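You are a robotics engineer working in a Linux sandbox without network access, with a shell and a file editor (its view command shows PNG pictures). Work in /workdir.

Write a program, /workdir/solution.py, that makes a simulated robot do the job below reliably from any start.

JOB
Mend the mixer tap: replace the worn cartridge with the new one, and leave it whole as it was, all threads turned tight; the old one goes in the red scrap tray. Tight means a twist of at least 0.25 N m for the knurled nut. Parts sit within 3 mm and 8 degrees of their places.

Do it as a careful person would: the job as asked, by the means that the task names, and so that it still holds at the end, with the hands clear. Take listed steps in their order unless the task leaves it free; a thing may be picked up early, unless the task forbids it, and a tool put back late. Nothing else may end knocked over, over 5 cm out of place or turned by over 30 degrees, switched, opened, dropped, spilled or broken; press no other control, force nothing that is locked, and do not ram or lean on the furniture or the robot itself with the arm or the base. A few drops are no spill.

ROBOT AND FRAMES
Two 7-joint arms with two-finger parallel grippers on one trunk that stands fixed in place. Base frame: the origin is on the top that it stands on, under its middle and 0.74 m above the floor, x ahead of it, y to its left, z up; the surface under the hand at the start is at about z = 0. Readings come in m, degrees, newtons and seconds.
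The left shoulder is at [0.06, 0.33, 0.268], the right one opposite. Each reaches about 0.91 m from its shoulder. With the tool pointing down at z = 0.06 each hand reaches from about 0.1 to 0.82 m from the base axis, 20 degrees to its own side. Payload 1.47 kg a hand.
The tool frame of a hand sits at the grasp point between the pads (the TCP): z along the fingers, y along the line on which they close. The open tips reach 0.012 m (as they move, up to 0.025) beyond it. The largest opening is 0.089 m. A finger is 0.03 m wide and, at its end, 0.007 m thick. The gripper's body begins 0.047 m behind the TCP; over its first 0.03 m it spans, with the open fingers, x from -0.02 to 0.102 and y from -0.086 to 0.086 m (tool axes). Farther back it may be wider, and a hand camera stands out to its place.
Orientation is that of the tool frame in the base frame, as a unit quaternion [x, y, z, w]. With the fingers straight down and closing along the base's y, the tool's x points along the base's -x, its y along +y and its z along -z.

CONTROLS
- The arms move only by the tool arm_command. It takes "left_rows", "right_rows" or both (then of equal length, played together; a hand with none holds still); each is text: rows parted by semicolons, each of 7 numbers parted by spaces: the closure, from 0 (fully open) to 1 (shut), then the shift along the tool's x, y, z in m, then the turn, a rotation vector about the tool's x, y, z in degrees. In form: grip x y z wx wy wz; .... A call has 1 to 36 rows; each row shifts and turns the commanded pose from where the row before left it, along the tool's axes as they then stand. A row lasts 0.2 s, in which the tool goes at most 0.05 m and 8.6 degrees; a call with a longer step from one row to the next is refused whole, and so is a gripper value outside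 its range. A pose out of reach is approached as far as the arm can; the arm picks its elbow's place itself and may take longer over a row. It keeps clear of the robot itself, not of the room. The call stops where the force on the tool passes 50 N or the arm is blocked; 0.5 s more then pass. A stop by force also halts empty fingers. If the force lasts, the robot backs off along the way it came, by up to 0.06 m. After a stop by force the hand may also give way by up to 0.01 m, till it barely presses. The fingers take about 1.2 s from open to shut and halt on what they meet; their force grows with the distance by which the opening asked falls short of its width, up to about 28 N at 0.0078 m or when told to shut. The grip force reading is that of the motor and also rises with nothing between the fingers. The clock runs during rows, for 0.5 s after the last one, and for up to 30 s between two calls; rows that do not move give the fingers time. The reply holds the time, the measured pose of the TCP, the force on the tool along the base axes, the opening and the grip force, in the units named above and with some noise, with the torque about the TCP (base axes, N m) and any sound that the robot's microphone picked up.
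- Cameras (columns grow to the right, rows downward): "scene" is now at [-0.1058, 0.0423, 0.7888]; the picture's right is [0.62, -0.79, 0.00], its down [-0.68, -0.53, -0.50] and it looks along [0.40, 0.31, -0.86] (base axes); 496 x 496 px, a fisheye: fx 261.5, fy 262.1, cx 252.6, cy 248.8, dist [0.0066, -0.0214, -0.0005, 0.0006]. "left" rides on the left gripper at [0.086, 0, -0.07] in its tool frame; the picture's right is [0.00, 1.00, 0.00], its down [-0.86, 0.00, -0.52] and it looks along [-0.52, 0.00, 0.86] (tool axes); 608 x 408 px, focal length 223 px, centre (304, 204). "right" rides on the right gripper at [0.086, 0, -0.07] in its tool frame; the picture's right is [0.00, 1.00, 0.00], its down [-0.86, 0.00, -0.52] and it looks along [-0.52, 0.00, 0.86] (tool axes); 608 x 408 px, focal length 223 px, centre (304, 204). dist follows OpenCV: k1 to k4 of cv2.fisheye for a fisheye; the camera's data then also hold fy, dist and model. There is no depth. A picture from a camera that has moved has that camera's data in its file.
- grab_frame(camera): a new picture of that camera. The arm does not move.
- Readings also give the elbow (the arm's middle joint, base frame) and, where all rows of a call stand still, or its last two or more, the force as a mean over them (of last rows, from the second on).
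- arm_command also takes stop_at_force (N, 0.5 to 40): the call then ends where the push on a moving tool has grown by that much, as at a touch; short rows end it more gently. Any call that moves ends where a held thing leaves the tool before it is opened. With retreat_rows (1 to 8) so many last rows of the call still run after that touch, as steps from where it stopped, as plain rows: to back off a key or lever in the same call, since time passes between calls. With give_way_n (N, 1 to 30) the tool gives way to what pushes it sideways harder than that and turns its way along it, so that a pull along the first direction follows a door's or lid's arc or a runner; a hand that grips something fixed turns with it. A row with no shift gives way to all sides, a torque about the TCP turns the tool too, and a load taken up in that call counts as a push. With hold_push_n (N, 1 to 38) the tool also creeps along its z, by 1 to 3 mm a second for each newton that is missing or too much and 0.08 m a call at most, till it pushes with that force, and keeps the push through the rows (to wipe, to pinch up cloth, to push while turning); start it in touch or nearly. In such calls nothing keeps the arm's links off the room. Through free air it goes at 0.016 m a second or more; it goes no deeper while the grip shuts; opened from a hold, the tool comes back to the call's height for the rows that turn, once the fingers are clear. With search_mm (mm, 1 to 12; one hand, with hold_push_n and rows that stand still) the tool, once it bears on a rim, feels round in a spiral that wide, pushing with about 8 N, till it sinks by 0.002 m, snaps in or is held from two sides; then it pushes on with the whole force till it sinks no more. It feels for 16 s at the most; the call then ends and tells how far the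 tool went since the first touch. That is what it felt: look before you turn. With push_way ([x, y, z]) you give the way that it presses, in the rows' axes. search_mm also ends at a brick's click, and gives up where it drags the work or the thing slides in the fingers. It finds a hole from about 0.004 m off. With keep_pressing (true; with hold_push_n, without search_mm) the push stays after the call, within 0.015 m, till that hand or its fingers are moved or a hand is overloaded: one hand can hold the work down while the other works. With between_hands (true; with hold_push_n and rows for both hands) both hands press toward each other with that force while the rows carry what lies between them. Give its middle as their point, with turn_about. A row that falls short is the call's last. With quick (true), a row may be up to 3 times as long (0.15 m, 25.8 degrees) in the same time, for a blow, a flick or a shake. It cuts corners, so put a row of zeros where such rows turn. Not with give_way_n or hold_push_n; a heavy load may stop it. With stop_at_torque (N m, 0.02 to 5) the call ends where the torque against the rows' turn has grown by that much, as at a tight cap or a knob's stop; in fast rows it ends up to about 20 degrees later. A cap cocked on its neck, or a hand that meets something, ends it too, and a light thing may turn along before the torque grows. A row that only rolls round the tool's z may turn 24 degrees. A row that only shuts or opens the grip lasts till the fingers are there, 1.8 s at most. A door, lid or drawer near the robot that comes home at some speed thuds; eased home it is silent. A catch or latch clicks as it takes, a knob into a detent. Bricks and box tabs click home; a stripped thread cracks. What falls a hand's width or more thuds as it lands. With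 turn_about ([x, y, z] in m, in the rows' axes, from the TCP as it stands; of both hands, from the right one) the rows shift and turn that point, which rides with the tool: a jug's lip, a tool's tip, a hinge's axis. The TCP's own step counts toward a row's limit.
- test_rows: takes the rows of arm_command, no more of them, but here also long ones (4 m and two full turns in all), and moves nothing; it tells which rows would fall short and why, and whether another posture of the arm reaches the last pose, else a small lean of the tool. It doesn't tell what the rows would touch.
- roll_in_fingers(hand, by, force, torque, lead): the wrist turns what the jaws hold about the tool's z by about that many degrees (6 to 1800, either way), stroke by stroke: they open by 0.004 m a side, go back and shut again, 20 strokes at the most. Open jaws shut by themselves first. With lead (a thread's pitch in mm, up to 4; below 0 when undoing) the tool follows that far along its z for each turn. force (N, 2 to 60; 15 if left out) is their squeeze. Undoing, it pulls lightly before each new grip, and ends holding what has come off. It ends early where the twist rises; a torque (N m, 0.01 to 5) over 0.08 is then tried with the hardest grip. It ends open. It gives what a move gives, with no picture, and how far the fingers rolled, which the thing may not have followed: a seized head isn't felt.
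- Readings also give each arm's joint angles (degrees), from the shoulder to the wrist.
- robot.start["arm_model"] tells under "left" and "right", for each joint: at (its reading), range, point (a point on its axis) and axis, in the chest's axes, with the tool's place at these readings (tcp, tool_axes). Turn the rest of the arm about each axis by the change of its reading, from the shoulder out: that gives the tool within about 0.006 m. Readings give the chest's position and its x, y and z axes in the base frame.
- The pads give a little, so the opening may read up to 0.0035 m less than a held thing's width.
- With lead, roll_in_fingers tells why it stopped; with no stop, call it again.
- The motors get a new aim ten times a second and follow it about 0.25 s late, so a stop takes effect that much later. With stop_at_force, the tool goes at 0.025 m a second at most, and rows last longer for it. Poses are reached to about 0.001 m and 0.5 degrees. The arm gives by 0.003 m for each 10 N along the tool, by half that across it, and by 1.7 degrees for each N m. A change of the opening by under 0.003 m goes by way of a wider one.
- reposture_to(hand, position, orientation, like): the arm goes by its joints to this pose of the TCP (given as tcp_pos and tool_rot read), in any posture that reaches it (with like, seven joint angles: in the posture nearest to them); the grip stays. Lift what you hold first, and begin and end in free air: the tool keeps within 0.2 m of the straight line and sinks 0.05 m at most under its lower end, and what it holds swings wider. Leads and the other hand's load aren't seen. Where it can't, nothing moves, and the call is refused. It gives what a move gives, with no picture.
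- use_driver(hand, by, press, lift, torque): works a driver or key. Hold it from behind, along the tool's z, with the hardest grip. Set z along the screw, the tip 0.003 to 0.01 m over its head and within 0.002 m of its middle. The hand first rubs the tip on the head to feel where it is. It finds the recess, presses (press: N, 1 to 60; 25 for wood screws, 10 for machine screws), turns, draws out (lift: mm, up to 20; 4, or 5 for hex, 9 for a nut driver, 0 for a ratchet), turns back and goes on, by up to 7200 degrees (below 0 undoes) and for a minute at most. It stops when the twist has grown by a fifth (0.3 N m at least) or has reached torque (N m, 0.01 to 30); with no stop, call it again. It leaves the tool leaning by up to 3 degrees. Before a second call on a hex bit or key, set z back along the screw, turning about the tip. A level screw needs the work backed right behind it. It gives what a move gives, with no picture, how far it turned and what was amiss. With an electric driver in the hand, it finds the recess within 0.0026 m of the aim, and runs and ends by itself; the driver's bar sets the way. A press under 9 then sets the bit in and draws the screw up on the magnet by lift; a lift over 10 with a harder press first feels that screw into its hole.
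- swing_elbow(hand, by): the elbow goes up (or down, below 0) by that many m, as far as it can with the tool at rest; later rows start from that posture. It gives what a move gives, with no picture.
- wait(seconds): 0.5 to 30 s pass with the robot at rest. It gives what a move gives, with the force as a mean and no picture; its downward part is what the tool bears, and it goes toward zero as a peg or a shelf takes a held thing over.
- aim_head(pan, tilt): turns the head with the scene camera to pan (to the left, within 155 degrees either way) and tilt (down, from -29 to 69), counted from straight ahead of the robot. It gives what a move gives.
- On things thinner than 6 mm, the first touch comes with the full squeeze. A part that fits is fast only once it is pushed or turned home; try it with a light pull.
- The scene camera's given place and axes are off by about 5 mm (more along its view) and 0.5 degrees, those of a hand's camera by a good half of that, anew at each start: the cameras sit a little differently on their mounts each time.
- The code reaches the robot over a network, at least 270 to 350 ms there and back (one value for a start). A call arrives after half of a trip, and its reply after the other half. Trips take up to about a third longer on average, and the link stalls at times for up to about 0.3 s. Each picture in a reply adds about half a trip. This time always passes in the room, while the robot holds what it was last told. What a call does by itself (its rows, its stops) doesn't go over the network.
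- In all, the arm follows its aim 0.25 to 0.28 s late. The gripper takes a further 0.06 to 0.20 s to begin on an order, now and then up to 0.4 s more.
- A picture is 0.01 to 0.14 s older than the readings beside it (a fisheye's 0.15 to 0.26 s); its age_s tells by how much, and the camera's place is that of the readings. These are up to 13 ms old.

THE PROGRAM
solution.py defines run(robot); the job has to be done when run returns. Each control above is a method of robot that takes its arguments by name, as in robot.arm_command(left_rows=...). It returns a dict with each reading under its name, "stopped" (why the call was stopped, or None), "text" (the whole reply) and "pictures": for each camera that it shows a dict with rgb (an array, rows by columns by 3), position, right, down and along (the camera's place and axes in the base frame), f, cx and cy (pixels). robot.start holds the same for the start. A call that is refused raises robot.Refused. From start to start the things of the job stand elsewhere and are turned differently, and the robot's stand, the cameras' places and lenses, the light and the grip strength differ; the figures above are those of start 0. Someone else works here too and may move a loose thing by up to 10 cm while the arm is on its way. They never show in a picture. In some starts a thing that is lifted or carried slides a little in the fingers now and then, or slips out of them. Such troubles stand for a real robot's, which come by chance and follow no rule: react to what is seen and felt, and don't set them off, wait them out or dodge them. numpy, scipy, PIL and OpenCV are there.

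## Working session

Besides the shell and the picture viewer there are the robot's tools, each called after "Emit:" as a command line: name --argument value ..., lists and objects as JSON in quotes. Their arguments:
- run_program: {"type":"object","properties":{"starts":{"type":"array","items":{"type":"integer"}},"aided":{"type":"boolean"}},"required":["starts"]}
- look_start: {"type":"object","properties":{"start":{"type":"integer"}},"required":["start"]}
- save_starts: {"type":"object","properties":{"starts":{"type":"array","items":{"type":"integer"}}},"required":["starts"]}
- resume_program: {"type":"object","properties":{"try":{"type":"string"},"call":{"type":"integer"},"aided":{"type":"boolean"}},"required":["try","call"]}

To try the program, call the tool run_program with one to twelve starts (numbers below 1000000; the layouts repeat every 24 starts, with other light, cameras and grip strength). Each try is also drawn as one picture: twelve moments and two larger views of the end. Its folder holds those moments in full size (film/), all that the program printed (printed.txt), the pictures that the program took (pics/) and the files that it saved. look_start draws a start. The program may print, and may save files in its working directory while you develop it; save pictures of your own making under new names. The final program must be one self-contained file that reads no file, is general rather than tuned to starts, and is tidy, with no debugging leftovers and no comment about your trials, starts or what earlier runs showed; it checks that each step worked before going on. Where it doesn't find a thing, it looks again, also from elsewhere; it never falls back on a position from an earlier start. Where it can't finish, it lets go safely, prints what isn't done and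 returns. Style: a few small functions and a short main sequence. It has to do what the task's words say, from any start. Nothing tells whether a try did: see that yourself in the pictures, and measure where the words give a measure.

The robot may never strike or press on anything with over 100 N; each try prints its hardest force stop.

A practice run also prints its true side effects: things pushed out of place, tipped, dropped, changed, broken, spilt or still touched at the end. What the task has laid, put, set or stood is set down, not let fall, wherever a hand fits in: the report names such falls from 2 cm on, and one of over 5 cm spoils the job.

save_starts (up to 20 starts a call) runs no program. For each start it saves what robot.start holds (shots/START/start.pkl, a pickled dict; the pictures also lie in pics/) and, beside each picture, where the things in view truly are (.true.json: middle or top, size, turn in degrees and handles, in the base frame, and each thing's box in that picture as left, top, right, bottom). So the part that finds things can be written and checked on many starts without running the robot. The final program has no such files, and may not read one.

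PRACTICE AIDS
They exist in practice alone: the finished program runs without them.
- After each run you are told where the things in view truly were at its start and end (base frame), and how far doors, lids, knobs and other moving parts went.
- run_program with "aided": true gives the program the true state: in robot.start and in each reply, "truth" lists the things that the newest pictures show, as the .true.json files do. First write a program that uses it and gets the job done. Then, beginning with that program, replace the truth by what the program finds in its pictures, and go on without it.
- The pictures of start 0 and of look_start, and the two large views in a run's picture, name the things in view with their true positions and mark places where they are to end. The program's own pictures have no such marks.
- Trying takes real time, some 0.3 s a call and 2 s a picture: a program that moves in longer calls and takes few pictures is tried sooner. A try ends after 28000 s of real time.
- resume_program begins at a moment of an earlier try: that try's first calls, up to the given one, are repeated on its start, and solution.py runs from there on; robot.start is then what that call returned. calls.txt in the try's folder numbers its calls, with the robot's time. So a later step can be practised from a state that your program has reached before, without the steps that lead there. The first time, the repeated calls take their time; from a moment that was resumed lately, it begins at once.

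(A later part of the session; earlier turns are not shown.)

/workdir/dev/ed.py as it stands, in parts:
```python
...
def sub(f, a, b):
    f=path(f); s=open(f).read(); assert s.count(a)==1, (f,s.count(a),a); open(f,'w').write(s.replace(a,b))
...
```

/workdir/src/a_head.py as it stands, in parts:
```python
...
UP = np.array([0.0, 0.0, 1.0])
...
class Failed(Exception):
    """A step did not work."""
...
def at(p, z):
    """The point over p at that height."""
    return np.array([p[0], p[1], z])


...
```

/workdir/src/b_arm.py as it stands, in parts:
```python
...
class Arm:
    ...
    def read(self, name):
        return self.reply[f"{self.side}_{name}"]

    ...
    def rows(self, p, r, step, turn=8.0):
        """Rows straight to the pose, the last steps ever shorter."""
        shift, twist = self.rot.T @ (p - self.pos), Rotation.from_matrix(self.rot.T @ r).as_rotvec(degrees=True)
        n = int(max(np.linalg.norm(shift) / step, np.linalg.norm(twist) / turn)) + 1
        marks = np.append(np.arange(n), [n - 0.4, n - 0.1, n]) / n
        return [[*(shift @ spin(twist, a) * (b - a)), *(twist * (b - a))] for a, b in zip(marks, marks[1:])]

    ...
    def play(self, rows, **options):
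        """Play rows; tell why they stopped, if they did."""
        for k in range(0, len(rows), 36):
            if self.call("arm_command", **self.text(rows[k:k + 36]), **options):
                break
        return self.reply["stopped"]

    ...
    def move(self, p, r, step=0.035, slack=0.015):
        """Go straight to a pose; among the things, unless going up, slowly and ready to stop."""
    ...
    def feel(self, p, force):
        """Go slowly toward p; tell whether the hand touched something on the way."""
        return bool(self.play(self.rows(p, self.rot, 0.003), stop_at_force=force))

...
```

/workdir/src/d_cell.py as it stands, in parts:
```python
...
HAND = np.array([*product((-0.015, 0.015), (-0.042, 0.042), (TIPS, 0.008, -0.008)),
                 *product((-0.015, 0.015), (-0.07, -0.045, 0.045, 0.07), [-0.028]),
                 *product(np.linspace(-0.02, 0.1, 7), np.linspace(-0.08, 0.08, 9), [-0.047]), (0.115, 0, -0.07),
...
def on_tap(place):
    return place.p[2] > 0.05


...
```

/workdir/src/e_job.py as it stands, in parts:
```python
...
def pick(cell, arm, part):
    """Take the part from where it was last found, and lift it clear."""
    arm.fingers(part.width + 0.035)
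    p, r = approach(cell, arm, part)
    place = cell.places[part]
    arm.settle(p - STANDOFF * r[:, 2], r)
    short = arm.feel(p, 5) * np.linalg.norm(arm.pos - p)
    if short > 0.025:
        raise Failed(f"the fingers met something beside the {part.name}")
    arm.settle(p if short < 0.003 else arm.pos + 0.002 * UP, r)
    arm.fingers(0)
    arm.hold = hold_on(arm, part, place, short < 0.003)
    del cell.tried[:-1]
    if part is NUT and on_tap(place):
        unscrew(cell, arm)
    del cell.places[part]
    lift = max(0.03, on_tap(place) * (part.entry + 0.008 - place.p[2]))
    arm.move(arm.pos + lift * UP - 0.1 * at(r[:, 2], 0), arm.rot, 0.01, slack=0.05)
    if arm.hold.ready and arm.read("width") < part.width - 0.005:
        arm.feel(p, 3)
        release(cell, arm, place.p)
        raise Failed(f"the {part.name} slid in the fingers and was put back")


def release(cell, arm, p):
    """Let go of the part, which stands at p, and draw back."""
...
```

```bash
cd /workdir && cat src/c_see.py src/c_shapes.py; cat mk.sh; cat dev/hook.py | head -80
```

```text
# ---------------------------------------------------------------- seeing

@dataclass(frozen=True, eq=False)
class Shape:
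    """The look of a thing: convex pieces, each a colour (or None) and its corners. The first gives the main colour."""
    pieces: list
    turns: int = 1              # how many turns about the vertical a search has to try
    ground: str = "table"       # the colour around it
    axis: tuple = (0, 0, 1)     # where its top points
    underside: tuple = ()       # further pieces that show from the side of its foot


@dataclass
class Place:
    """Where a thing is: the middle of its foot, its turn, and how well which shape matched a picture there."""
    p: np.ndarray
    yaw: float = 0.0
    shape: Shape = None
    score: float = 0.0

    def put(self, points):
        """Take points from the thing's own frame to the base frame."""
        return self.p + points @ spin(UP, self.yaw).T

    @property
    def axis(self):
        return spin(UP, self.yaw) @ self.shape.axis

    @property
    def upright(self):
        return self.axis[2] > 0.9


# Ranges of red over blue, of green over both, and the most brightness: logarithms, less those of the table.
COLOURS = {"table": ((-0.3, 0.22), (-0.08, 0.08), 9), "grey": ((0.2, 0.68), (-0.1, 0.1), 9),
           "black": ((0.18, 0.7), (-0.1, 0.1), -0.35), "wood": ((0.6, 1.3), (-0.12, 0.14), 9),
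           "brass": ((0.65, 9), (0.12, 9), 9), "red": ((0.55, 9), (-9, -0.12), 9), "blue": ((-9, 0.35), (-9, -0.06), 9)}
SURE = 0.15     # the least score of a match that counts


def within(x, low, high, fringe):
    """One inside the range and zero outside, with a soft fringe."""
    return np.clip(np.minimum(x - low, high - x) / fringe + 0.5, 0, 1)


def blur(image, sigma):
    return cv2.GaussianBlur(image, (0, 0), sigma)


def edges(image):
    """The strength of the image's edges, and their doubled direction as a vector of that length."""
    gy, gx = np.gradient(image, axis=(0, 1))
    strength = np.sqrt((gx * gx + gy * gy).sum(2, keepdims=True)) + 1e-6
    return strength, np.dstack([(gx * gx - gy * gy).sum(2), 2 * (gx * gy).sum(2)]) / strength


def summit(scores):
    """The column and row of the highest score, to a fraction of a pixel."""
    row, column = np.unravel_index(scores.argmax(), scores.shape)
    padded = np.pad(scores, 1, "reflect")
    triples = padded[row + 1, column:column + 3], padded[row:row + 3, column + 1]
    return np.add((column, row), [(c - a) / (4 * b - 2 * a - 2 * c + 1e-9) for a, b, c in triples])


class View:
    """A picture with its camera, its edges, and its colours as told against those at some points of the table."""

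    def __init__(self, picture, table, mount):
        self.picture = picture
        self.remount(mount)
        rgb = blur(picture["rgb"].astype(np.float32), 0.7)
        strength, direction = edges(rgb / (blur(rgb.mean(2), 8)[..., None] + 15))
        self.edges = direction / (strength + 0.06)
        log = np.log(rgb + 5)
        samples = self.sample(log, table[:, None])[:, 0]
        samples = samples[samples.min(1) > 2.5] if samples.min(1).max() > 2.5 else log.reshape(-1, 3)
        bluer = samples[np.argsort(samples[:, 0] - samples[:, 2])[:len(samples) // 2 + 1]]
        red, green, blue = np.moveaxis(log - np.median(bluer, 0), 2, 0)
        warm, tint, light = red - blue, green - (red + blue) / 2, (red + green + blue) / 3
        self.off_hue = blur(warm - 3 * tint, 2)
        self.colours = {name: within(warm, *warms, 0.16) * within(tint, *tints, 0.06) * within(light, -9, lightest, 0.4)
                        for name, (warms, tints, lightest) in COLOURS.items()}
        self.include("brass", within(rgb[..., :2].min(2), 245, 999, 10))
        self.include("blue", within(warm, -9, -0.5, 0.16))

    def include(self, colour, mask):
        """Let more of the picture count as that colour."""
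        self.colours[colour] = np.maximum(self.colours[colour], mask)

    def remount(self, mount):
        """Correct the camera's given pose by a shift and a turn in its own axes."""
        axes = np.column_stack([self.picture[k] for k in ("right", "down", "along")])
        self.eye = self.picture["position"] + axes @ mount[:3]
        self.axes = axes @ Rotation.from_rotvec(mount[3:]).as_matrix()

    def project(self, points):
        """The columns and rows at which the points show."""
        camera = self.picture
        d = (points - self.eye) @ self.axes
        if camera.get("model") == "fisheye":
            r = np.hypot(d[..., :1], d[..., 1:2]) + 1e-9
            angle = np.arctan2(r, d[..., 2:])
            scale = angle * np.polyval([*camera["dist"][::-1], 1], np.minimum(angle, 1.2)**2) / r
        else:
            scale = 1 / np.maximum(d[..., 2:], 1e-4)
        return d[..., :2] * scale * [camera["f"], camera.get("fy", camera["f"])] + [camera["cx"], camera["cy"]]

    def sample(self, image, points):
        """The image's values at a grid of points in space; zero outside the picture."""
        return cv2.remap(image, self.project(points).astype(np.float32), None, cv2.INTER_LINEAR)

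    def blank(self, corners):
        """Paint over what the convex piece with these corners covers, as bare table."""
        outline = cv2.convexHull(np.int32(np.clip(self.project(corners), -1000, 1600)))
        for name, image in {"edges": self.edges, **self.colours}.items():
            paint = int(name == "table")
            cv2.polylines(cv2.fillConvexPoly(image, outline, paint), [outline], True, paint, 3)

    def sketch(self, place):
        """Draw the shape at its place: the drawing's corner in the picture, its pieces' colours, and their masks."""
        shape = place.shape
        pieces = sorted(shape.pieces, key=lambda piece: (np.max(piece[1] @ shape.axis).round(5),
                                                         -apart(place.put(piece[1].mean(0)), self.eye)))
        if place.axis @ (self.eye - place.p) < 0:
            pieces = [*pieces[::-1], *shape.underside]
        outlines = [np.clip(self.project(place.put(corners)), -100, 700) for _, corners in pieces]
        corner = np.floor(np.concatenate(outlines).min(0)).astype(int) - 5
        size = np.ceil(np.concatenate(outlines).max(0)).astype(int) + 6 - corner
        zoom = int(np.clip(250 / size.max(), 1, 4))
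        canvas = np.zeros(size[::-1] * zoom, np.uint8)
        for k, outline in enumerate(outlines, 1):
            hull = cv2.convexHull(np.int32(((outline - corner + 0.5) * zoom - 0.5) * 16))
            cv2.fillConvexPoly(canvas, hull, k, shift=4)
        colours = [shape.ground] + [colour for colour, _ in pieces]
        masks = [cv2.resize(np.float32(canvas == k), size, interpolation=cv2.INTER_AREA) for k in range(len(colours))]
        return corner, colours, np.dstack(masks)

    def match(self, place, slack, soft=0.6):
        """Slide the shape from its place by up to slack pixels to where it fits best; the score is 1 at most."""
        corner, colours, masks = self.sketch(place)

        def slide(image, weights):
            shift = np.column_stack([np.eye(2), slack - corner])
            window = cv2.warpAffine(image, shift, np.add(masks.shape[1::-1], 2 * slack), flags=cv2.INTER_NEAREST)
            return cv2.matchTemplate(window, weights, cv2.TM_CCORR)

        strength, direction = edges(masks)
        scores = np.maximum(slide(self.edges, blur(direction, soft) / (strength.sum() + 1)), 0)
        masks[..., 0] *= blur(masks[..., 0], 2.5) < 0.95
        wanted = set(colours) - {None}
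        for name in wanted:
            mask = masks[..., [colour == name for colour in colours]].sum(2)
            scores *= ((slide(self.colours[name], mask) + 2) / (mask.sum() + 2) * 0.8 + 0.2)**(2 / len(wanted))
        middle = place.p + place.shape.pieces[0][1][:, 2].max() * UP
        pixels_per_metre = (self.project(middle + 1e-4 * np.eye(3)[:2]) - self.project(middle)).T / 1e-4
        shift = np.linalg.lstsq(pixels_per_metre, summit(scores) - slack)[0]
        return replace(place, p=place.p + at(shift, 0), score=float(scores.max()))

    def refine(self, place):
        """Improve a rough match, turning it by ever smaller steps."""
        step = 180 / place.shape.turns
        for _ in range(5 if place.shape.turns > 1 else 2):
            yaws = place.yaw + step * np.array([-1, 0, 1] if place.shape.turns > 1 else [0])
            place, step = best(self.match(replace(place, yaw=yaw), 4) for yaw in yaws), step / 2
        return place

    def fit(self, shape, p, slack):
        """The best match of the shape within about slack metres of p."""
        pixels = int(slack * self.picture["f"] / np.linalg.norm(p - self.eye)) + 2
        rough = [self.match(Place(p, yaw, shape), pixels, 1.5) for yaw in np.arange(shape.turns) * 360 / shape.turns]
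        return best(self.refine(place) for place in sorted(rough, key=lambda place: -place.score)[:2])

    def search(self, shapes, region, guesses=()):
        """Match the shapes at the guesses, then where in the region their colour stands out from the table."""
        colour, corners = shapes[0].pieces[0]
        points, size = GRID + corners.mean(0) * UP, np.ptp(corners[:, 1])
        own, table = (self.sample(self.colours[name], points) for name in (colour, "table"))
        own = cv2.morphologyEx(own, cv2.MORPH_TOPHAT, np.ones((int(1.6 * size / CELL),) * 2))
        promise = blur(own, size / CELL / 3) * blur(table, size / CELL) * region
        found = Place(np.zeros(3))
        for p in [*guesses, *peaks(promise - 0.02, size, 5)]:
            fits = (self.fit(shape, p, 0.6 * size) for shape in shapes)
            found = best([found, *(place for place in fits if lookup(region, place.p))])
            if found.score > 1.5 * SURE:
                break
        return found


def best(places):
    return max(places, key=lambda place: place.score, default=Place(np.zeros(3)))


# ---------------------------------------------------------------- the things

def circle(radius, centre=(0, 0), arc=(0, 360)):
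    return np.array([at(centre, 0) + radius * unit(a) for a in np.linspace(*arc, 25)])


def oblong(x0, x1, y):
    return np.array([[x0, -y, 0], [x1, -y, 0], [x1, y, 0], [x0, y, 0]])


def piece(colour, *layers):
    """The convex piece round some outlines, each at its height."""
    return [(colour, np.concatenate([outline + z * UP for outline, z in layers]))]


def solid(colour, outline, z0, z1):
    """A prism whose top stands out against its sides."""
    return piece(colour, (outline, z0), (outline, z1)) + piece(colour, (outline, z1 + 1e-4))


def resting(pieces, underside, turns, falls):
    """The shapes of a part upright, and fallen over by each triple of turns about z, x and y."""
    shapes, body = [Shape(pieces, turns)], pieces[0][1]
    for fall in falls:
        r = Rotation.from_euler("zxy", fall, degrees=True).as_matrix()
        shift = at(r[:, 2] * body[:, 2].max() / 2, np.min(body @ r[2]))
        top, bottom = ([(colour, corners @ r.T - shift) for colour, corners in side] for side in (pieces, underside))
        shapes.append(Shape(top, turns if fall[2] > 90 else max(turns, 18), axis=r[:, 2], underside=bottom))
    return tuple(shapes)


def cartridge(colour, stem):
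    """The shapes of a cartridge upright and lying."""
    pieces = solid(colour, circle(0.0175), 0, 0.036) + solid(stem, oblong(-0.0048, 0.0048, 0.0048), 0.051, 0.066)
    neck = piece(None, (circle(0.012), 0.036), (circle(0.012), 0.051))
    lying = resting(pieces[:3] + neck, [], 18, [(0, 0, 90)])[1]
    for shade, arc in ("blue", (-32, 32)), (colour, (32, 148)), ("red", (148, 212)), (colour, (212, 328)):
        sector = np.concatenate([circle(0.0117, arc=arc), circle(0.0057, arc=arc)])
        pieces += piece(shade, (sector, 0.036), (sector, 0.051))
    return Shape(pieces, 18, None), lying


@dataclass(frozen=True, eq=False)
class Part:
    name: str
    shapes: tuple       # the upright one first
    width: float = 0    # between the fingers
    grip: float = 0     # height of the TCP over its foot when held
    gap: float = 0      # between the fingertips when they press it home,
    top: float = 0      # and how high over its foot they then touch it
    seat: float = 0     # height of its foot when fitted,
    entry: float = 0    # and when it first meets the tap
    sure: float = SURE  # more for a part whose colour is common in the room


DOTS = {"red": np.array([-0.044, -0.0325, 0]), "blue": np.array([0.044, -0.0325, 0])}     # on the tap's block
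BLOCK_TOP = 0.02
SPOUT = [(circle(0.011)[:, ::-1] + (x, 0, 0), z) for x, z in ((0.025, 0.057), (0.16, 0.094), (0.185, 0.088))]
LEVER = [(oblong(0.016, 0.017, 0.0065), 0.0185)] + [(oblong(0.08, 0.081, 0.007), z) for z in (0.028, 0.032)]

TAP = Part("tap", (Shape(
    solid("wood", oblong(-0.06, 0.06, 0.05), 0, BLOCK_TOP) + piece(None, (circle(0.026), 0.02), (circle(0.026), 0.106))
    + piece(None, (oblong(-0.086, -0.06, 0.014), 0.004)) + piece(None, (oblong(0.06, 0.086, 0.014), 0.004))
    + piece(None, *SPOUT)
    + sum((piece(colour, (circle(0.008, p), BLOCK_TOP + 2e-4)) for colour, p in DOTS.items()), []), 24),))
TRAY = Part("scrap tray", (Shape(solid("red", oblong(-0.065, 0.065, 0.05), 0, 0.03), 24),))
HANDLE = Part("handle", resting(
    piece("grey", (circle(0.018), 0), (circle(0.018), 0.018), (circle(0.015), 0.022))
    + piece("grey", (circle(0.015), 0.0221)) + piece("grey", *LEVER),
    piece("grey", (circle(0.018), 0)) + piece(None, (oblong(-0.006, 0.006, 0.006), 0)),
    36, [(-8, 90, 0), (8, -90, 0), (0, 0, 186)]),
    width=0.036, grip=0.0255, gap=0, top=0.0255, seat=0.135, entry=0.149, sure=0.2)
DOME = Part("trim dome", resting(
    piece("black", (circle(0.027), 0), (circle(0.027), 0.016), (circle(0.022), 0.0235), (circle(0.013), 0.0255))
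    + piece(None, (circle(0.013), 0.0256)), piece(None, (circle(0.013), 0.0245)), 1, [(0, 0, 90), (0, 0, 180)]),
    width=0.054, grip=0.0255, gap=0.032, top=0.0275, seat=0.103, entry=0.149, sure=0.2)
NUT = Part("knurled nut", resting(
    solid("brass", circle(0.024), 0, 0.0143) + piece(None, (circle(0.0123), 0.0145)),
    piece("brass", (circle(0.02), 0)) + piece(None, (circle(0.0123), 0.012)), 1, [(0, 0, 90), (0, 0, 180)]),
    width=0.048, grip=0.025, gap=0.032, top=0.0165, seat=0.105, entry=0.149)
NEW = Part("new cartridge", cartridge("grey", "brass"),
           width=0.024, grip=0.063, gap=0, top=0.069, seat=0.08, entry=0.113)
WORN = replace(NEW, name="worn cartridge", shapes=cartridge("wood", None))
#!/bin/bash
# usage: mk.sh [dev]
cd /workdir; cat src/a_head.py src/c_see.py src/c_shapes.py src/b_arm.py src/d_cell.py src/e_job.py > solution.py
for f in "$@"; do cat dev/$f.py >> solution.py; done; python3 dev/names.py; wc -l solution.py


# ======== development logging only
import builtins, os, pickle, sys, time, traceback
np.set_printoptions(suppress=True, linewidth=220, precision=4)
SUMMARY, SEEN, LAST, NLOOK, CLOCK = [], {}, {}, [0], [0]
TNAME = {'handle': 'tap handle', 'scrap tray': 'scrap'}
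def log(*a):
    with open('log.txt', 'a') as f: builtins.print('%6.1f' % CLOCK[0], *a, file=f)
def print(*a):
    log('PRINT', *a); SUMMARY.append('%d:' % CLOCK[0] + ' '.join(map(str, a))[:110])
    if sum('nowhere' in s for s in SUMMARY) >= 2 or len(SUMMARY) > 9: raise KeyboardInterrupt
def true_place(part):
    t = SEEN.get(TNAME.get(part.name, part.name))
    if part is TAP: return TRUE_TAP[0], None
    if not t: return None, None
    if part is TRAY: return Place(at(t['top'], 0), t['yaw']), t
    return Place(at(np.array(t['centre']) - (0.0315 * unit(t['yaw']) if part is HANDLE else 0), t['foot_top_z'][0]), t['yaw']), t
TRUE_TAP = [None]
def versus(part, place):
    q, t = true_place(part)
    if q is None: return 'score %.2f at %s (no truth)' % (place.score, place.p)
    fresh = t is None or t in LAST.get('truth', [])
    return 'score %.2f shape %s at %s err %s yaw %.1f%s%s' % (place.score, part.shapes.index(place.shape) if place.shape in part.shapes else None, place.p,
        np.round((place.p - q.p)[:2] * 1e3, 1), wrap(place.yaw - q.yaw), ' tilt %s' % t['tilt'] if t and t.get('tilt') else '', '' if fresh else ' STALE')
class Proxy:
    def __init__(s, robot): s.robot = robot; s.start = robot.start; s.Refused = robot.Refused
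    def __getattr__(s, name):
        def f(**k):
            try: r = getattr(s.robot, name)(**k)
            except s.robot.Refused as e: log('REFUSED', name, e, str(k)[:200]); SUMMARY.append('%d REFUSED' % CLOCK[0]); raise
            CLOCK[0] = r.get('t', CLOCK[0])
            if name == 'grab_frame':
                LAST.clear(); LAST.update(r)
                for t in r.get('truth', []): SEEN[t['name']] = t
            elif name == 'test_rows':
                if any('fall short' in x for x in r): log('  test_rows short', [str(v)[:150] for x, v in r.items() if 'fall short' in x])
            elif name != 'aim_head':
                side = k.get('hand') or ('left' if 'left_rows' in k else 'right'); g = lambda n: r.get(side + '_' + n)
                heard = [l for l in r['text'].split('\n') if l.startswith(('heard', 'the ' + side))]
                R = Rotation.from_quat(g('tool_rot')).as_matrix()
                log('  ', sys._getframe(2).f_back.f_code.co_name if name == 'arm_command' else name, side[0], g('tcp_pos'), 'h %.1f lean %.1f' % (bearing(R[:, 1]) + 90, np.degrees(np.arccos(min(1, -R[2, 2])))),
                    'F', g('mean force') or g('contact_force'), 'T', g('ft_torque'), 'w', g('width'), 'J', np.int32(g('joint angles')), *heard, (r['stopped'] or '')[:75])
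                if 'crack' in r['text']: SUMMARY.append('CRACK')
                if 'leant' in r['text']: SUMMARY.append('%d LEANT' % CLOCK[0])
            return r
        return f
_look = Cell.look
def look(self, camera, tag=None):
    view = _look(self, camera); NLOOK[0] += 1; tag = tag or sys._getframe(1).f_code.co_name
    arm = [a for a in self.arms if a.side == camera] or self.arms
    os.makedirs('data', exist_ok=True)
    pickle.dump(dict(P=view.picture, truth=LAST.get('truth', []), seen=dict(SEEN), tag=tag, side=arm[0].side, pos=arm[0].pos, rot=arm[0].rot, width=arm[0].read('width'),
                     mount=self.mounts[camera], part=CURRENT[0] and CURRENT[0].name), open('data/%03d_%s.pkl' % (NLOOK[0], tag), 'wb'))
    log('LOOK', NLOOK[0], tag)
    for part, place in self.places.items():
        q, t = true_place(part)
        if part is not TAP and t in LAST.get('truth', []) and not t.get('tilt', 0) > 20 and apart(q.p, place.p) > 0.02: log('MOVED', part.name, place.p, q.p)
    return view
Cell.look = look
CURRENT = [None]
def traced(owner, name, after=None, before=None):
    f = getattr(owner, name) if owner else globals()[name]
    def g(*a, **k):
        if before: before(*a, **k)
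        r = f(*a, **k)
        if after: after(r, *a, **k)
        return r
    g.__name__ = name
    setattr(owner, name, g) if owner else globals().__setitem__(name, g)
def setcur(c, part, *a): CURRENT[0] = part
DEPTH = [0]
def b_search(*a): DEPTH[0] = 1
def a_search(r, v, shapes, *a):
    DEPTH[0] = 0; part = [p for p in (TAP, TRAY, HANDLE, DOME, NUT, NEW, WORN) if p.shapes is shapes][0]; log('SEARCH', part.name, versus(part, r))
def a_fit(r, v, shape, *a):
    if not DEPTH[0]: log('FIT', versus(CURRENT[0], r) if shape in CURRENT[0].shapes and shape.ground != 'wood' else 'other %.2f' % r.score)
traced(View, 'search', a_search, b_search); traced(View, 'fit', a_fit)
traced(Cell, 'find', None, setcur)
def a_tap(r, c):
```

```bash
cd /workdir && ls runs | tail -15; cat lg.sh; grep -n -i "force" runs/044_start255/calls.txt | grep -i -v "stop_at_force" | head -20; ls runs/044_start255 | head -30
```

```text
043_start249
043_start250
043_start251
044_start252
044_start253
044_start254
044_start255
044_start256
044_start257
044_start258
044_start259
044_start260
044_start261
044_start262
044_start263
#!/bin/bash
# lg.sh run start t0 t1 [width]
awk -v a=$3 -v b=$4 '$1>=a && $1<=b' /workdir/runs/$1_start$2/log.txt | grep -vE "LOOK|FIT other|MOVED" | sed -e 's/ T \[[^]]*\]//' -e 's/  */ /g' -e 's/the force on the tool changed by as much as/touch/' -e 's/, /,/g' | cut -c1-${5:-190}
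calls.txt
data
film
film.png
log.txt
pics
printed.txt
room.png
solution.py
```

```bash
cd /workdir && cat runs/044_start255/printed.txt | head -30; grep -n "PRINT" runs/044_start255/log.txt | cut -c1-200
```

```text
['106:remove handle: the handle slipped from the fingers', '862:fit handle: the left hand did not get through: stopped in row 4 (left hand): the force on the tool passed its ', '864:fit handle: the left hand did not get through: stopped in row 4 (left hand): the force on the tool passed its ', '865:fit handle: the left hand did not get through: stopped in row 3 (left hand): the force on the tool passed its ', '867:fit handle: the handle slipped from the fingers', '1049:The tap is mended.'] cpu 125 t 1049
68: 106.6 PRINT remove handle: the handle slipped from the fingers
449: 862.8 PRINT fit handle: the left hand did not get through: stopped in row 4 (left hand): the force on the tool passed its limit at 55 N (the readings are from after the stop); the commanded pose 
451: 864.3 PRINT fit handle: the left hand did not get through: stopped in row 4 (left hand): the force on the tool passed its limit at 64 N (the readings are from after the stop); the commanded pose 
453: 865.7 PRINT fit handle: the left hand did not get through: stopped in row 3 (left hand): the force on the tool passed its limit at 50 N (the readings are from after the stop); the commanded pose 
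455: 867.3 PRINT fit handle: the handle slipped from the fingers
539:1049.2 PRINT The tap is mended.
```

```bash
cd /workdir && ./lg.sh 044 255 820 930 230
```

```text
 822.2 reposture_to l [0.423,-0.0947,0.2298] h -49.2 lean 0.1 F [-0.1,0.2,0.6] w 0.0888 J [48 17 0 95 0 68 0] 
 822.2 SEARCH handle score 0.20 at [0.3954 0.0782 0. ] (no truth)
 833.3 reposture_to l [0.4535,0.2483,0.2304] h -11.5 lean 0.1 F [0.2,0.9,0.3] w 0.0888 J [ 11 -12 0 130 0 62 0] 
 833.3 SEARCH handle score 0.31 at [0.398 0.0767 0. ] (no truth)
 833.3 PICK handle left
 838.8 fingers l [0.4537,0.2476,0.2302] h -11.6 lean 0.2 F [0.01,0.0,-0.16] w 0.071 J [ 11 -12 0 130 0 62 0] 
 841.2 reposture_to l [0.3984,0.0775,0.2301] h -25.2 lean 0.4 F [0.3,0.0,1.0] w 0.071 J [ 35 -8 1 126 0 62 11] 
 849.0 move l [0.3981,0.0755,0.0882] h -25.2 lean 0.3 F [0.6,-0.5,0.1] w 0.071 J [ 34 4 2 137 0 38 12] 
 849.0 FIT score 0.07 at [0.4026 0.0902 0. ] (no truth)
 849.0 FIT score 0.10 at [0.4135 0.0827 0. ] (no truth)
 849.0 FIT score 0.09 at [0.3798 0.0939 0. ] (no truth)
 849.0 FIT score 0.05 at [0.41 0.0879 0. ] (no truth)
 854.2 move l [0.3947,0.075,0.0882] h -24.0 lean 0.1 F [0.8,-1.0,0.4] w 0.071 J [ 35 3 2 138 0 37 13] 
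 857.5 feel l [0.3953,0.0749,0.0614] h -24.0 lean 0.2 F [0.0,0.2,-0.3] w 0.071 J [ 34 7 2 138 0 33 13] stopped in row 12 (left hand): touch 
 859.0 move l [0.3947,0.0752,0.0636] h -24.0 lean 0.2 F [-0.1,0.2,-0.5] w 0.071 J [ 34 7 2 138 0 33 13] 
 861.1 fingers l [0.3927,0.0701,0.0638] h -24.6 lean 0.7 F [-2.01,-5.05,0.0] w 0.0228 J [ 34 7 2 138 0 33 12] 
 862.8 move l [0.3916,0.071,0.0665] h -24.6 lean 2.3 F [4.1,-10.8,-19.9] w 0.0228 J [ 34 8 3 136 0 37 13] stopped in row 4 (left hand): the force on the tool passed its limit at 55 
 862.8 PRINT fit handle: the left hand did not get through: stopped in row 4 (left hand): the force on the tool passed its limit at 55 N (the readings are from after the stop); the commanded pose is now the measured one
 864.3 move l [0.3897,0.0715,0.0697] h -24.3 lean 4.0 F [0.3,0.3,-0.6] w 0.0228 J [ 34 8 3 135 2 39 11] stopped in row 4 (left hand): the force on the tool passed its limit at 64 
 864.3 PRINT fit handle: the left hand did not get through: stopped in row 4 (left hand): the force on the tool passed its limit at 64 N (the readings are from after the stop); the commanded pose is now the measured one
 865.7 move l [0.389,0.0718,0.0703] h -24.1 lean 5.5 F [0.8,-0.5,-0.1] w 0.0223 J [ 33 8 3 134 3 41 10] stopped in row 3 (left hand): the force on the tool passed its limit at 50 
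 865.7 PRINT fit handle: the left hand did not get through: stopped in row 3 (left hand): the force on the tool passed its limit at 50 N (the readings are from after the stop); the commanded pose is now the measured one
 867.3 move l [0.3808,0.0751,0.0798] h -24.3 lean 7.8 F [-3.8,2.4,2.8] w 0.0 J [ 33 7 3 133 3 46 10] stopped in row 3 (left hand): the force on the tool passed its limit at 50 
 867.3 PRINT fit handle: the handle slipped from the fingers
 869.2 fingers l [0.3807,0.0751,0.0799] h -24.3 lean 7.5 F [-0.25,0.31,0.13] w 0.016 J [ 33 7 3 134 3 45 10] 
 871.6 move l [0.3821,0.0744,0.2299] h -24.2 lean 0.2 F [-0.1,-0.2,-0.5] w 0.016 J [ 33 -10 4 128 1 62 13] 
 873.1 fingers l [0.3821,0.0744,0.2295] h -24.2 lean 0.2 F [0.05,0.03,-0.07] w 0.0 J [ 33 -10 4 128 1 62 13] 
 876.2 reposture_to l [0.5798,0.064,0.2299] h 246.5 lean 0.2 F [0.1,-0.3,0.2] w 0.0 J [ 27 22 0 87 0 70 -86] 
 878.1 move l [0.5791,0.0642,0.2071] h 246.6 lean 0.4 F [-0.5,-0.2,0.0] w 0.0 J [ 26 23 0 90 0 67 -86] 
 881.4 feel l [0.5805,0.0639,0.1775] h 246.6 lean 0.2 F [0.0,-0.8,0.0] w 0.0 J [ 26 24 0 92 0 63 -86] 
 883.2 move l [0.5801,0.0646,0.2308] h 246.6 lean 0.1 F [-0.1,0.0,-0.5] w 0.0 J [ 26 22 0 87 0 70 -86] 
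 883.2 PRESS handle proud -7.0
 885.7 fingers l [0.5802,0.0645,0.2303] h 246.6 lean 0.0 F [-0.1,-0.04,-0.32] w 0.0883 J [ 26 22 0 87 0 70 -86] 
 888.6 reposture_to l [0.3817,0.0744,0.2299] h -38.5 lean 0.2 F [0.4,-0.3,0.0] w 0.0883 J [ 34 -11 3 128 0 62 0] 
 888.6 SEARCH handle score 0.09 at [0.4058 0.0517 0. ] (no truth)
 899.0 reposture_to l [0.4241,-0.0935,0.2299] h -49.2 lean 0.1 F [-0.1,0.4,0.6] w 0.0883 J [47 16 2 95 0 67 0] 
 899.0 SEARCH handle score 0.21 at [0.3956 0.0784 0. ] (no truth)
 899.0 PICK handle left
 911.9 fingers l [0.4241,-0.0935,0.2299] h -49.2 lean 0.1 F [-0.14,0.09,0.01] w 0.0703 J [47 16 2 95 0 67 0] 
 916.3 reposture_to l [0.3666,0.0897,0.23] h 158.3 lean 0.1 F [-0.3,-0.4,0.2] w 0.0703 J [ 38 -15 0 132 0 62 -163] 
 918.4 move l [0.366,0.0906,0.2301] h 158.0 lean 30.1 F [-0.1,-0.4,0.9] w 0.0703 J [ 34 -34 6 158 -12 27 -151] 
 925.9 move l [0.3653,0.0922,0.0785] h 157.9 lean 30.0 F [-0.4,0.3,-0.2] w 0.0703 J [ -33 -15 69 166 -31 -11 -130] 
 925.9 FIT score 0.11 at [0.4139 0.0685 0. ] (no truth)
 925.9 FIT score 0.18 at [0.3961 0.0773 0. ] (no truth)
 925.9 FIT score 0.19 at [0.3953 0.0774 0. ] (no truth)
 925.9 FIT score 0.14 at [0.4083 0.0699 0. ] (no truth)
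```

```bash
cd /workdir && cat dev/ed.py && python3 - <<'EOF'
exec(open('/workdir/dev/ed.py').read())
sub('job', '''    lift = max(0.03, on_tap(place) * (part.entry + 0.008 - place.p[2]))
    arm.move(arm.pos + lift * UP - 0.1 * at(r[:, 2], 0), arm.rot, 0.01, slack=0.05)
    if arm.hold.ready and arm.read("width") < part.width - 0.005:
        arm.feel(p, 3)
        release(cell, arm, place.p)
        raise Failed(f"the {part.name} slid in the fingers and was put back")
''', '''    lift = max(0.03, on_tap(place) * (part.entry + 0.008 - place.p[2])) * UP - 0.1 * at(r[:, 2], 0)
    stuck = arm.play(arm.rows(arm.pos + lift, arm.rot, 0.01), stop_at_force=12)
    if stuck or (arm.hold.ready and arm.read("width") < part.width - 0.005):
        arm.feel(p, 3)
        release(cell, arm, place.p)
        raise Failed(f"the {part.name} did not come along and was put back")
''')
sub('cell', '''*product((-0.015, 0.015), (-0.07, -0.045, 0.045, 0.07), [-0.028]),''', '''*product((-0.015, 0.015), np.linspace(-0.07, 0.07, 7), [-0.028]),''')
EOF
./mk.sh hook; awk 'length>120' src/*.py
```

```text
import os
os.chdir('/workdir')
def path(f): return f if '/' in f else 'src/'+[x for x in os.listdir('src') if x.endswith(f+'.py')][0]
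def sub(f, a, b):
    f=path(f); s=open(f).read(); assert s.count(a)==1, (f,s.count(a),a); open(f,'w').write(s.replace(a,b))
def between(f, a, b, new):
    f=path(f); s=open(f).read(); i=s.index(a); j=s.index(b,i) if b else len(s); open(f,'w').write(s[:i]+new+s[j:])
unused: ['b_unused']
1253 solution.py
```

Emit:
run_program --starts '[255,264,265,266,267,268,269,270,271,272,273,274]'

```text
start 255: the program ran to its end; ended at 810 s after 351 calls; force stops 0; side effects: none; picture: runs/045_start255/film.png
truly, at the start (base frame, m): new cartridge middle [0.565, -0.078, 0.035], turned 175.0 degrees; tap handle middle [0.548, 0.065, 0.15], turned 180.0 degrees; trim dome middle [0.58, 0.065, 0.117], turned 180.0 degrees; scrap top [0.02, 0.195, 0.004], turned 176.0 degrees; leaflet middle [0.569, -0.319, 0.133], turned -175.0 degrees
truly, at the end (base frame, m): tap handle middle [0.547, 0.066, 0.15], turned 178.0 degrees; trim dome middle [0.58, 0.065, 0.117], turned 177.0 degrees; worn cartridge middle [0.022, 0.203, 0.039], turned 153.0 degrees; scrap top [0.02, 0.195, 0.004], turned 176.0 degrees
['810:The tap is mended.'] cpu 43 t 810

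start 264: the program ran to its end; ended at 770 s after 346 calls; force stops 0; side effects: none; picture: runs/045_start264/film.png
truly, at the start (base frame, m): new cartridge middle [0.764, 0.199, 0.035], turned -131.0 degrees; tap handle middle [0.548, 0.065, 0.15], turned -180.0 degrees; trim dome middle [0.58, 0.065, 0.117], turned 180.0 degrees; scrap top [0.02, 0.195, 0.004], turned 176.0 degrees; leaflet middle [0.548, -0.216, 0.133], turned 162.0 degrees
truly, at the end (base frame, m): tap handle middle [0.548, 0.066, 0.15], turned 179.0 degrees; trim dome middle [0.58, 0.065, 0.117], turned 180.0 degrees; worn cartridge middle [0.024, 0.204, 0.039], turned -151.0 degrees; scrap top [0.02, 0.195, 0.004], turned 176.0 degrees
['398:fit new cartridge: the new cartridge is not where it was', '770:The tap is mended.'] cpu 44 t 770

start 265: the program ran to its end; ended at 719 s after 320 calls; force stops 0; side effects: none; picture: runs/045_start265/film.png
truly, at the start (base frame, m): new cartridge middle [0.654, 0.209, 0.035], turned -145.0 degrees; tap handle middle [0.548, 0.065, 0.15], turned -180.0 degrees; trim dome middle [0.58, 0.065, 0.117], turned 180.0 degrees; scrap top [0.02, 0.195, 0.004], turned 176.0 degrees; leaflet middle [0.606, -0.14, 0.133], turned -160.0 degrees
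truly, at the end (base frame, m): tap handle middle [0.548, 0.066, 0.15], turned 178.0 degrees; trim dome middle [0.58, 0.065, 0.117], turned -180.0 degrees; worn cartridge middle [0.022, 0.204, 0.039], turned 153.0 degrees; scrap top [0.02, 0.195, 0.004], turned 176.0 degrees
['718:The tap is mended.'] cpu 42 t 718

start 266: the program ran to its end; ended at 744 s after 321 calls; force stops 0; side effects: none; picture: runs/045_start266/film.png
truly, at the start (base frame, m): new cartridge middle [0.534, 0.164, 0.035], turned -47.0 degrees; tap handle middle [0.548, 0.065, 0.15], turned 180.0 degrees; trim dome middle [0.58, 0.065, 0.117], turned 180.0 degrees; scrap top [0.02, 0.195, 0.004], turned 176.0 degrees; leaflet middle [0.581, -0.182, 0.133], turned 162.0 degrees
truly, at the end (base frame, m): tap handle middle [0.548, 0.065, 0.15], turned 179.0 degrees; trim dome middle [0.58, 0.065, 0.117], turned -179.0 degrees; worn cartridge middle [0.023, 0.202, 0.039], turned -151.0 degrees; scrap top [0.02, 0.195, 0.004], turned 176.0 degrees
['743:The tap is mended.'] cpu 40 t 743

start 267: the program ran to its end; ended at 689 s after 308 calls; force stops 0; side effects: none; picture: runs/045_start267/film.png
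truly, at the start (base frame, m): new cartridge middle [0.615, 0.196, 0.035], turned 40.0 degrees; tap handle middle [0.548, 0.065, 0.15], turned -180.0 degrees; trim dome middle [0.58, 0.065, 0.117], turned 180.0 degrees; scrap top [0.02, 0.195, 0.004], turned 176.0 degrees
truly, at the end (base frame, m): tap handle middle [0.547, 0.064, 0.15], turned -178.0 degrees; trim dome middle [0.58, 0.065, 0.117], turned 180.0 degrees; worn cartridge middle [0.023, 0.204, 0.039], turned -163.0 degrees; scrap top [0.02, 0.195, 0.004], turned 176.0 degrees
['688:The tap is mended.'] cpu 39 t 688

start 268: the program ran to its end; ended at 769 s after 355 calls; force stops 0; side effects: none; picture: runs/045_start268/film.png
truly, at the start (base frame, m): new cartridge middle [0.307, -0.24, 0.035], turned -2.0 degrees; tap handle middle [0.165, -0.148, 0.15], turned 90.0 degrees; trim dome middle [0.165, -0.18, 0.117], turned 90.0 degrees; scrap top [0.295, 0.38, 0.004], turned 86.0 degrees
truly, at the end (base frame, m): tap handle middle [0.165, -0.148, 0.15], turned 91.0 degrees; trim dome middle [0.165, -0.18, 0.117], turned 89.0 degrees; worn cartridge middle [0.298, 0.379, 0.039], turned 41.0 degrees; scrap top [0.295, 0.38, 0.004], turned 86.0 degrees
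['419:fit new cartridge: the new cartridge is not where it was', '768:The tap is mended.'] cpu 40 t 768

start 269: the program ran to its end; ended at 762 s after 340 calls; force stops 0; side effects: none; picture: runs/045_start269/film.png
truly, at the start (base frame, m): new cartridge middle [0.199, 0.001, 0.035], turned -94.0 degrees; tap handle middle [0.274, -0.224, 0.15], turned -45.0 degrees; trim dome middle [0.251, -0.202, 0.117], turned -45.0 degrees; scrap top [0.555, -0.69, 0.004], turned -49.0 degrees; leaflet middle [0.508, -0.122, 0.133], turned -47.0 degrees; red scrap tray middle [0.555, -0.69, 0.015], turned -49.0 degrees
truly, at the end (base frame, m): new cartridge middle [0.251, -0.202, 0.114], turned -46.0 degrees; tap handle middle [0.273, -0.225, 0.15], turned -46.0 degrees; trim dome middle [0.251, -0.202, 0.117], turned -42.0 degrees; worn cartridge middle [0.555, -0.691, 0.039], turned -67.0 degrees; scrap top [0.555, -0.69, 0.004], turned -49.0 degrees
['761:The tap is mended.'] cpu 38 t 761

start 270: the program ran to its end; ended at 810 s after 368 calls; force stops 0; side effects: none; picture: runs/045_start270/film.png
truly, at the start (base frame, m): new cartridge middle [0.335, -0.205, 0.035], turned -132.0 degrees; tap handle middle [0.165, -0.148, 0.15], turned 90.0 degrees; trim dome middle [0.165, -0.18, 0.117], turned 90.0 degrees; scrap top [0.295, 0.38, 0.004], turned 86.0 degrees
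truly, at the end (base frame, m): tap handle middle [0.165, -0.148, 0.15], turned 90.0 degrees; trim dome middle [0.165, -0.18, 0.117], turned 89.0 degrees; worn cartridge middle [0.295, 0.385, 0.039], turned 14.0 degrees; scrap top [0.295, 0.38, 0.004], turned 86.0 degrees
['313 REFUSED', '809:The tap is mended.'] cpu 35 t 809

start 271: the program ran to its end; ended at 854 s after 389 calls; force stops 0; side effects: none; picture: runs/045_start271/film.png
truly, at the start (base frame, m): new cartridge middle [0.703, 0.023, 0.035], turned -96.0 degrees; tap handle middle [0.548, 0.065, 0.15], turned 180.0 degrees; trim dome middle [0.58, 0.065, 0.117], turned 180.0 degrees; scrap top [0.02, 0.195, 0.004], turned 176.0 degrees; leaflet middle [0.564, -0.177, 0.133], turned 163.0 degrees
truly, at the end (base frame, m): tap handle middle [0.548, 0.065, 0.15], turned -179.0 degrees; trim dome middle [0.58, 0.065, 0.117], turned 180.0 degrees; worn cartridge middle [0.024, 0.201, 0.039], turned -152.0 degrees; scrap top [0.02, 0.195, 0.004], turned 176.0 degrees
['24 REFUSED', '375:fit new cartridge: the new cartridge is not where it was', '421:fit new cartridge: the fingers met something beside the new cartridge', '853:The tap is mended.'] cpu 49 t 853

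start 272: the program ran to its end; ended at 734 s after 318 calls; force stops 0; side effects: none; picture: runs/045_start272/film.png
truly, at the start (base frame, m): new cartridge middle [0.17, 0.006, 0.035], turned -15.0 degrees; tap handle middle [0.274, -0.224, 0.15], turned -45.0 degrees; trim dome middle [0.251, -0.202, 0.117], turned -45.0 degrees; scrap top [0.555, -0.69, 0.004], turned -49.0 degrees; leaflet middle [0.425, 0.023, 0.133], turned -40.0 degrees; red scrap tray middle [0.555, -0.69, 0.015], turned -49.0 degrees
truly, at the end (base frame, m): new cartridge middle [0.251, -0.202, 0.114], turned -43.0 degrees; tap handle middle [0.275, -0.224, 0.15], turned -43.0 degrees; trim dome middle [0.251, -0.202, 0.117], turned -48.0 degrees; worn cartridge middle [0.556, -0.689, 0.039], turned -97.0 degrees; scrap top [0.555, -0.69, 0.004], turned -49.0 degrees
['652:fit handle: the handle is not where it was', '733:The tap is mended.'] cpu 39 t 733

start 273: the program ran to its end; ended at 698 s after 323 calls; force stops 0; side effects: none; picture: runs/045_start273/film.png
truly, at the start (base frame, m): new cartridge middle [0.545, 0.217, 0.035], turned 96.0 degrees; tap handle middle [0.548, 0.065, 0.15], turned -180.0 degrees; trim dome middle [0.58, 0.065, 0.117], turned 180.0 degrees; scrap top [0.02, 0.195, 0.004], turned 176.0 degrees
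truly, at the end (base frame, m): tap handle middle [0.548, 0.064, 0.15], turned -179.0 degrees; trim dome middle [0.58, 0.065, 0.117], turned -180.0 degrees; worn cartridge middle [0.021, 0.202, 0.039], turned -163.0 degrees; scrap top [0.02, 0.195, 0.004], turned 176.0 degrees
['697:The tap is mended.'] cpu 41 t 697

start 274: the program ran to its end; ended at 939 s after 417 calls; force stops 0; side effects: none; picture: runs/045_start274/film.png
truly, at the start (base frame, m): new cartridge middle [0.118, -0.082, 0.035], turned 143.0 degrees; tap handle middle [0.115, 0.102, 0.15], turned 90.0 degrees; trim dome middle [0.115, 0.07, 0.117], turned 90.0 degrees; scrap top [0.245, 0.63, 0.004], turned 86.0 degrees; red scrap tray middle [0.245, 0.63, 0.015], turned 86.0 degrees
truly, at the end (base frame, m): tap handle middle [0.114, 0.102, 0.15], turned 92.0 degrees; trim dome middle [0.115, 0.07, 0.117], turned -150.0 degrees
['642:fit trim dome: the trim dome slipped from the fingers', '938:The tap is mended.'] cpu 41 t 938
```

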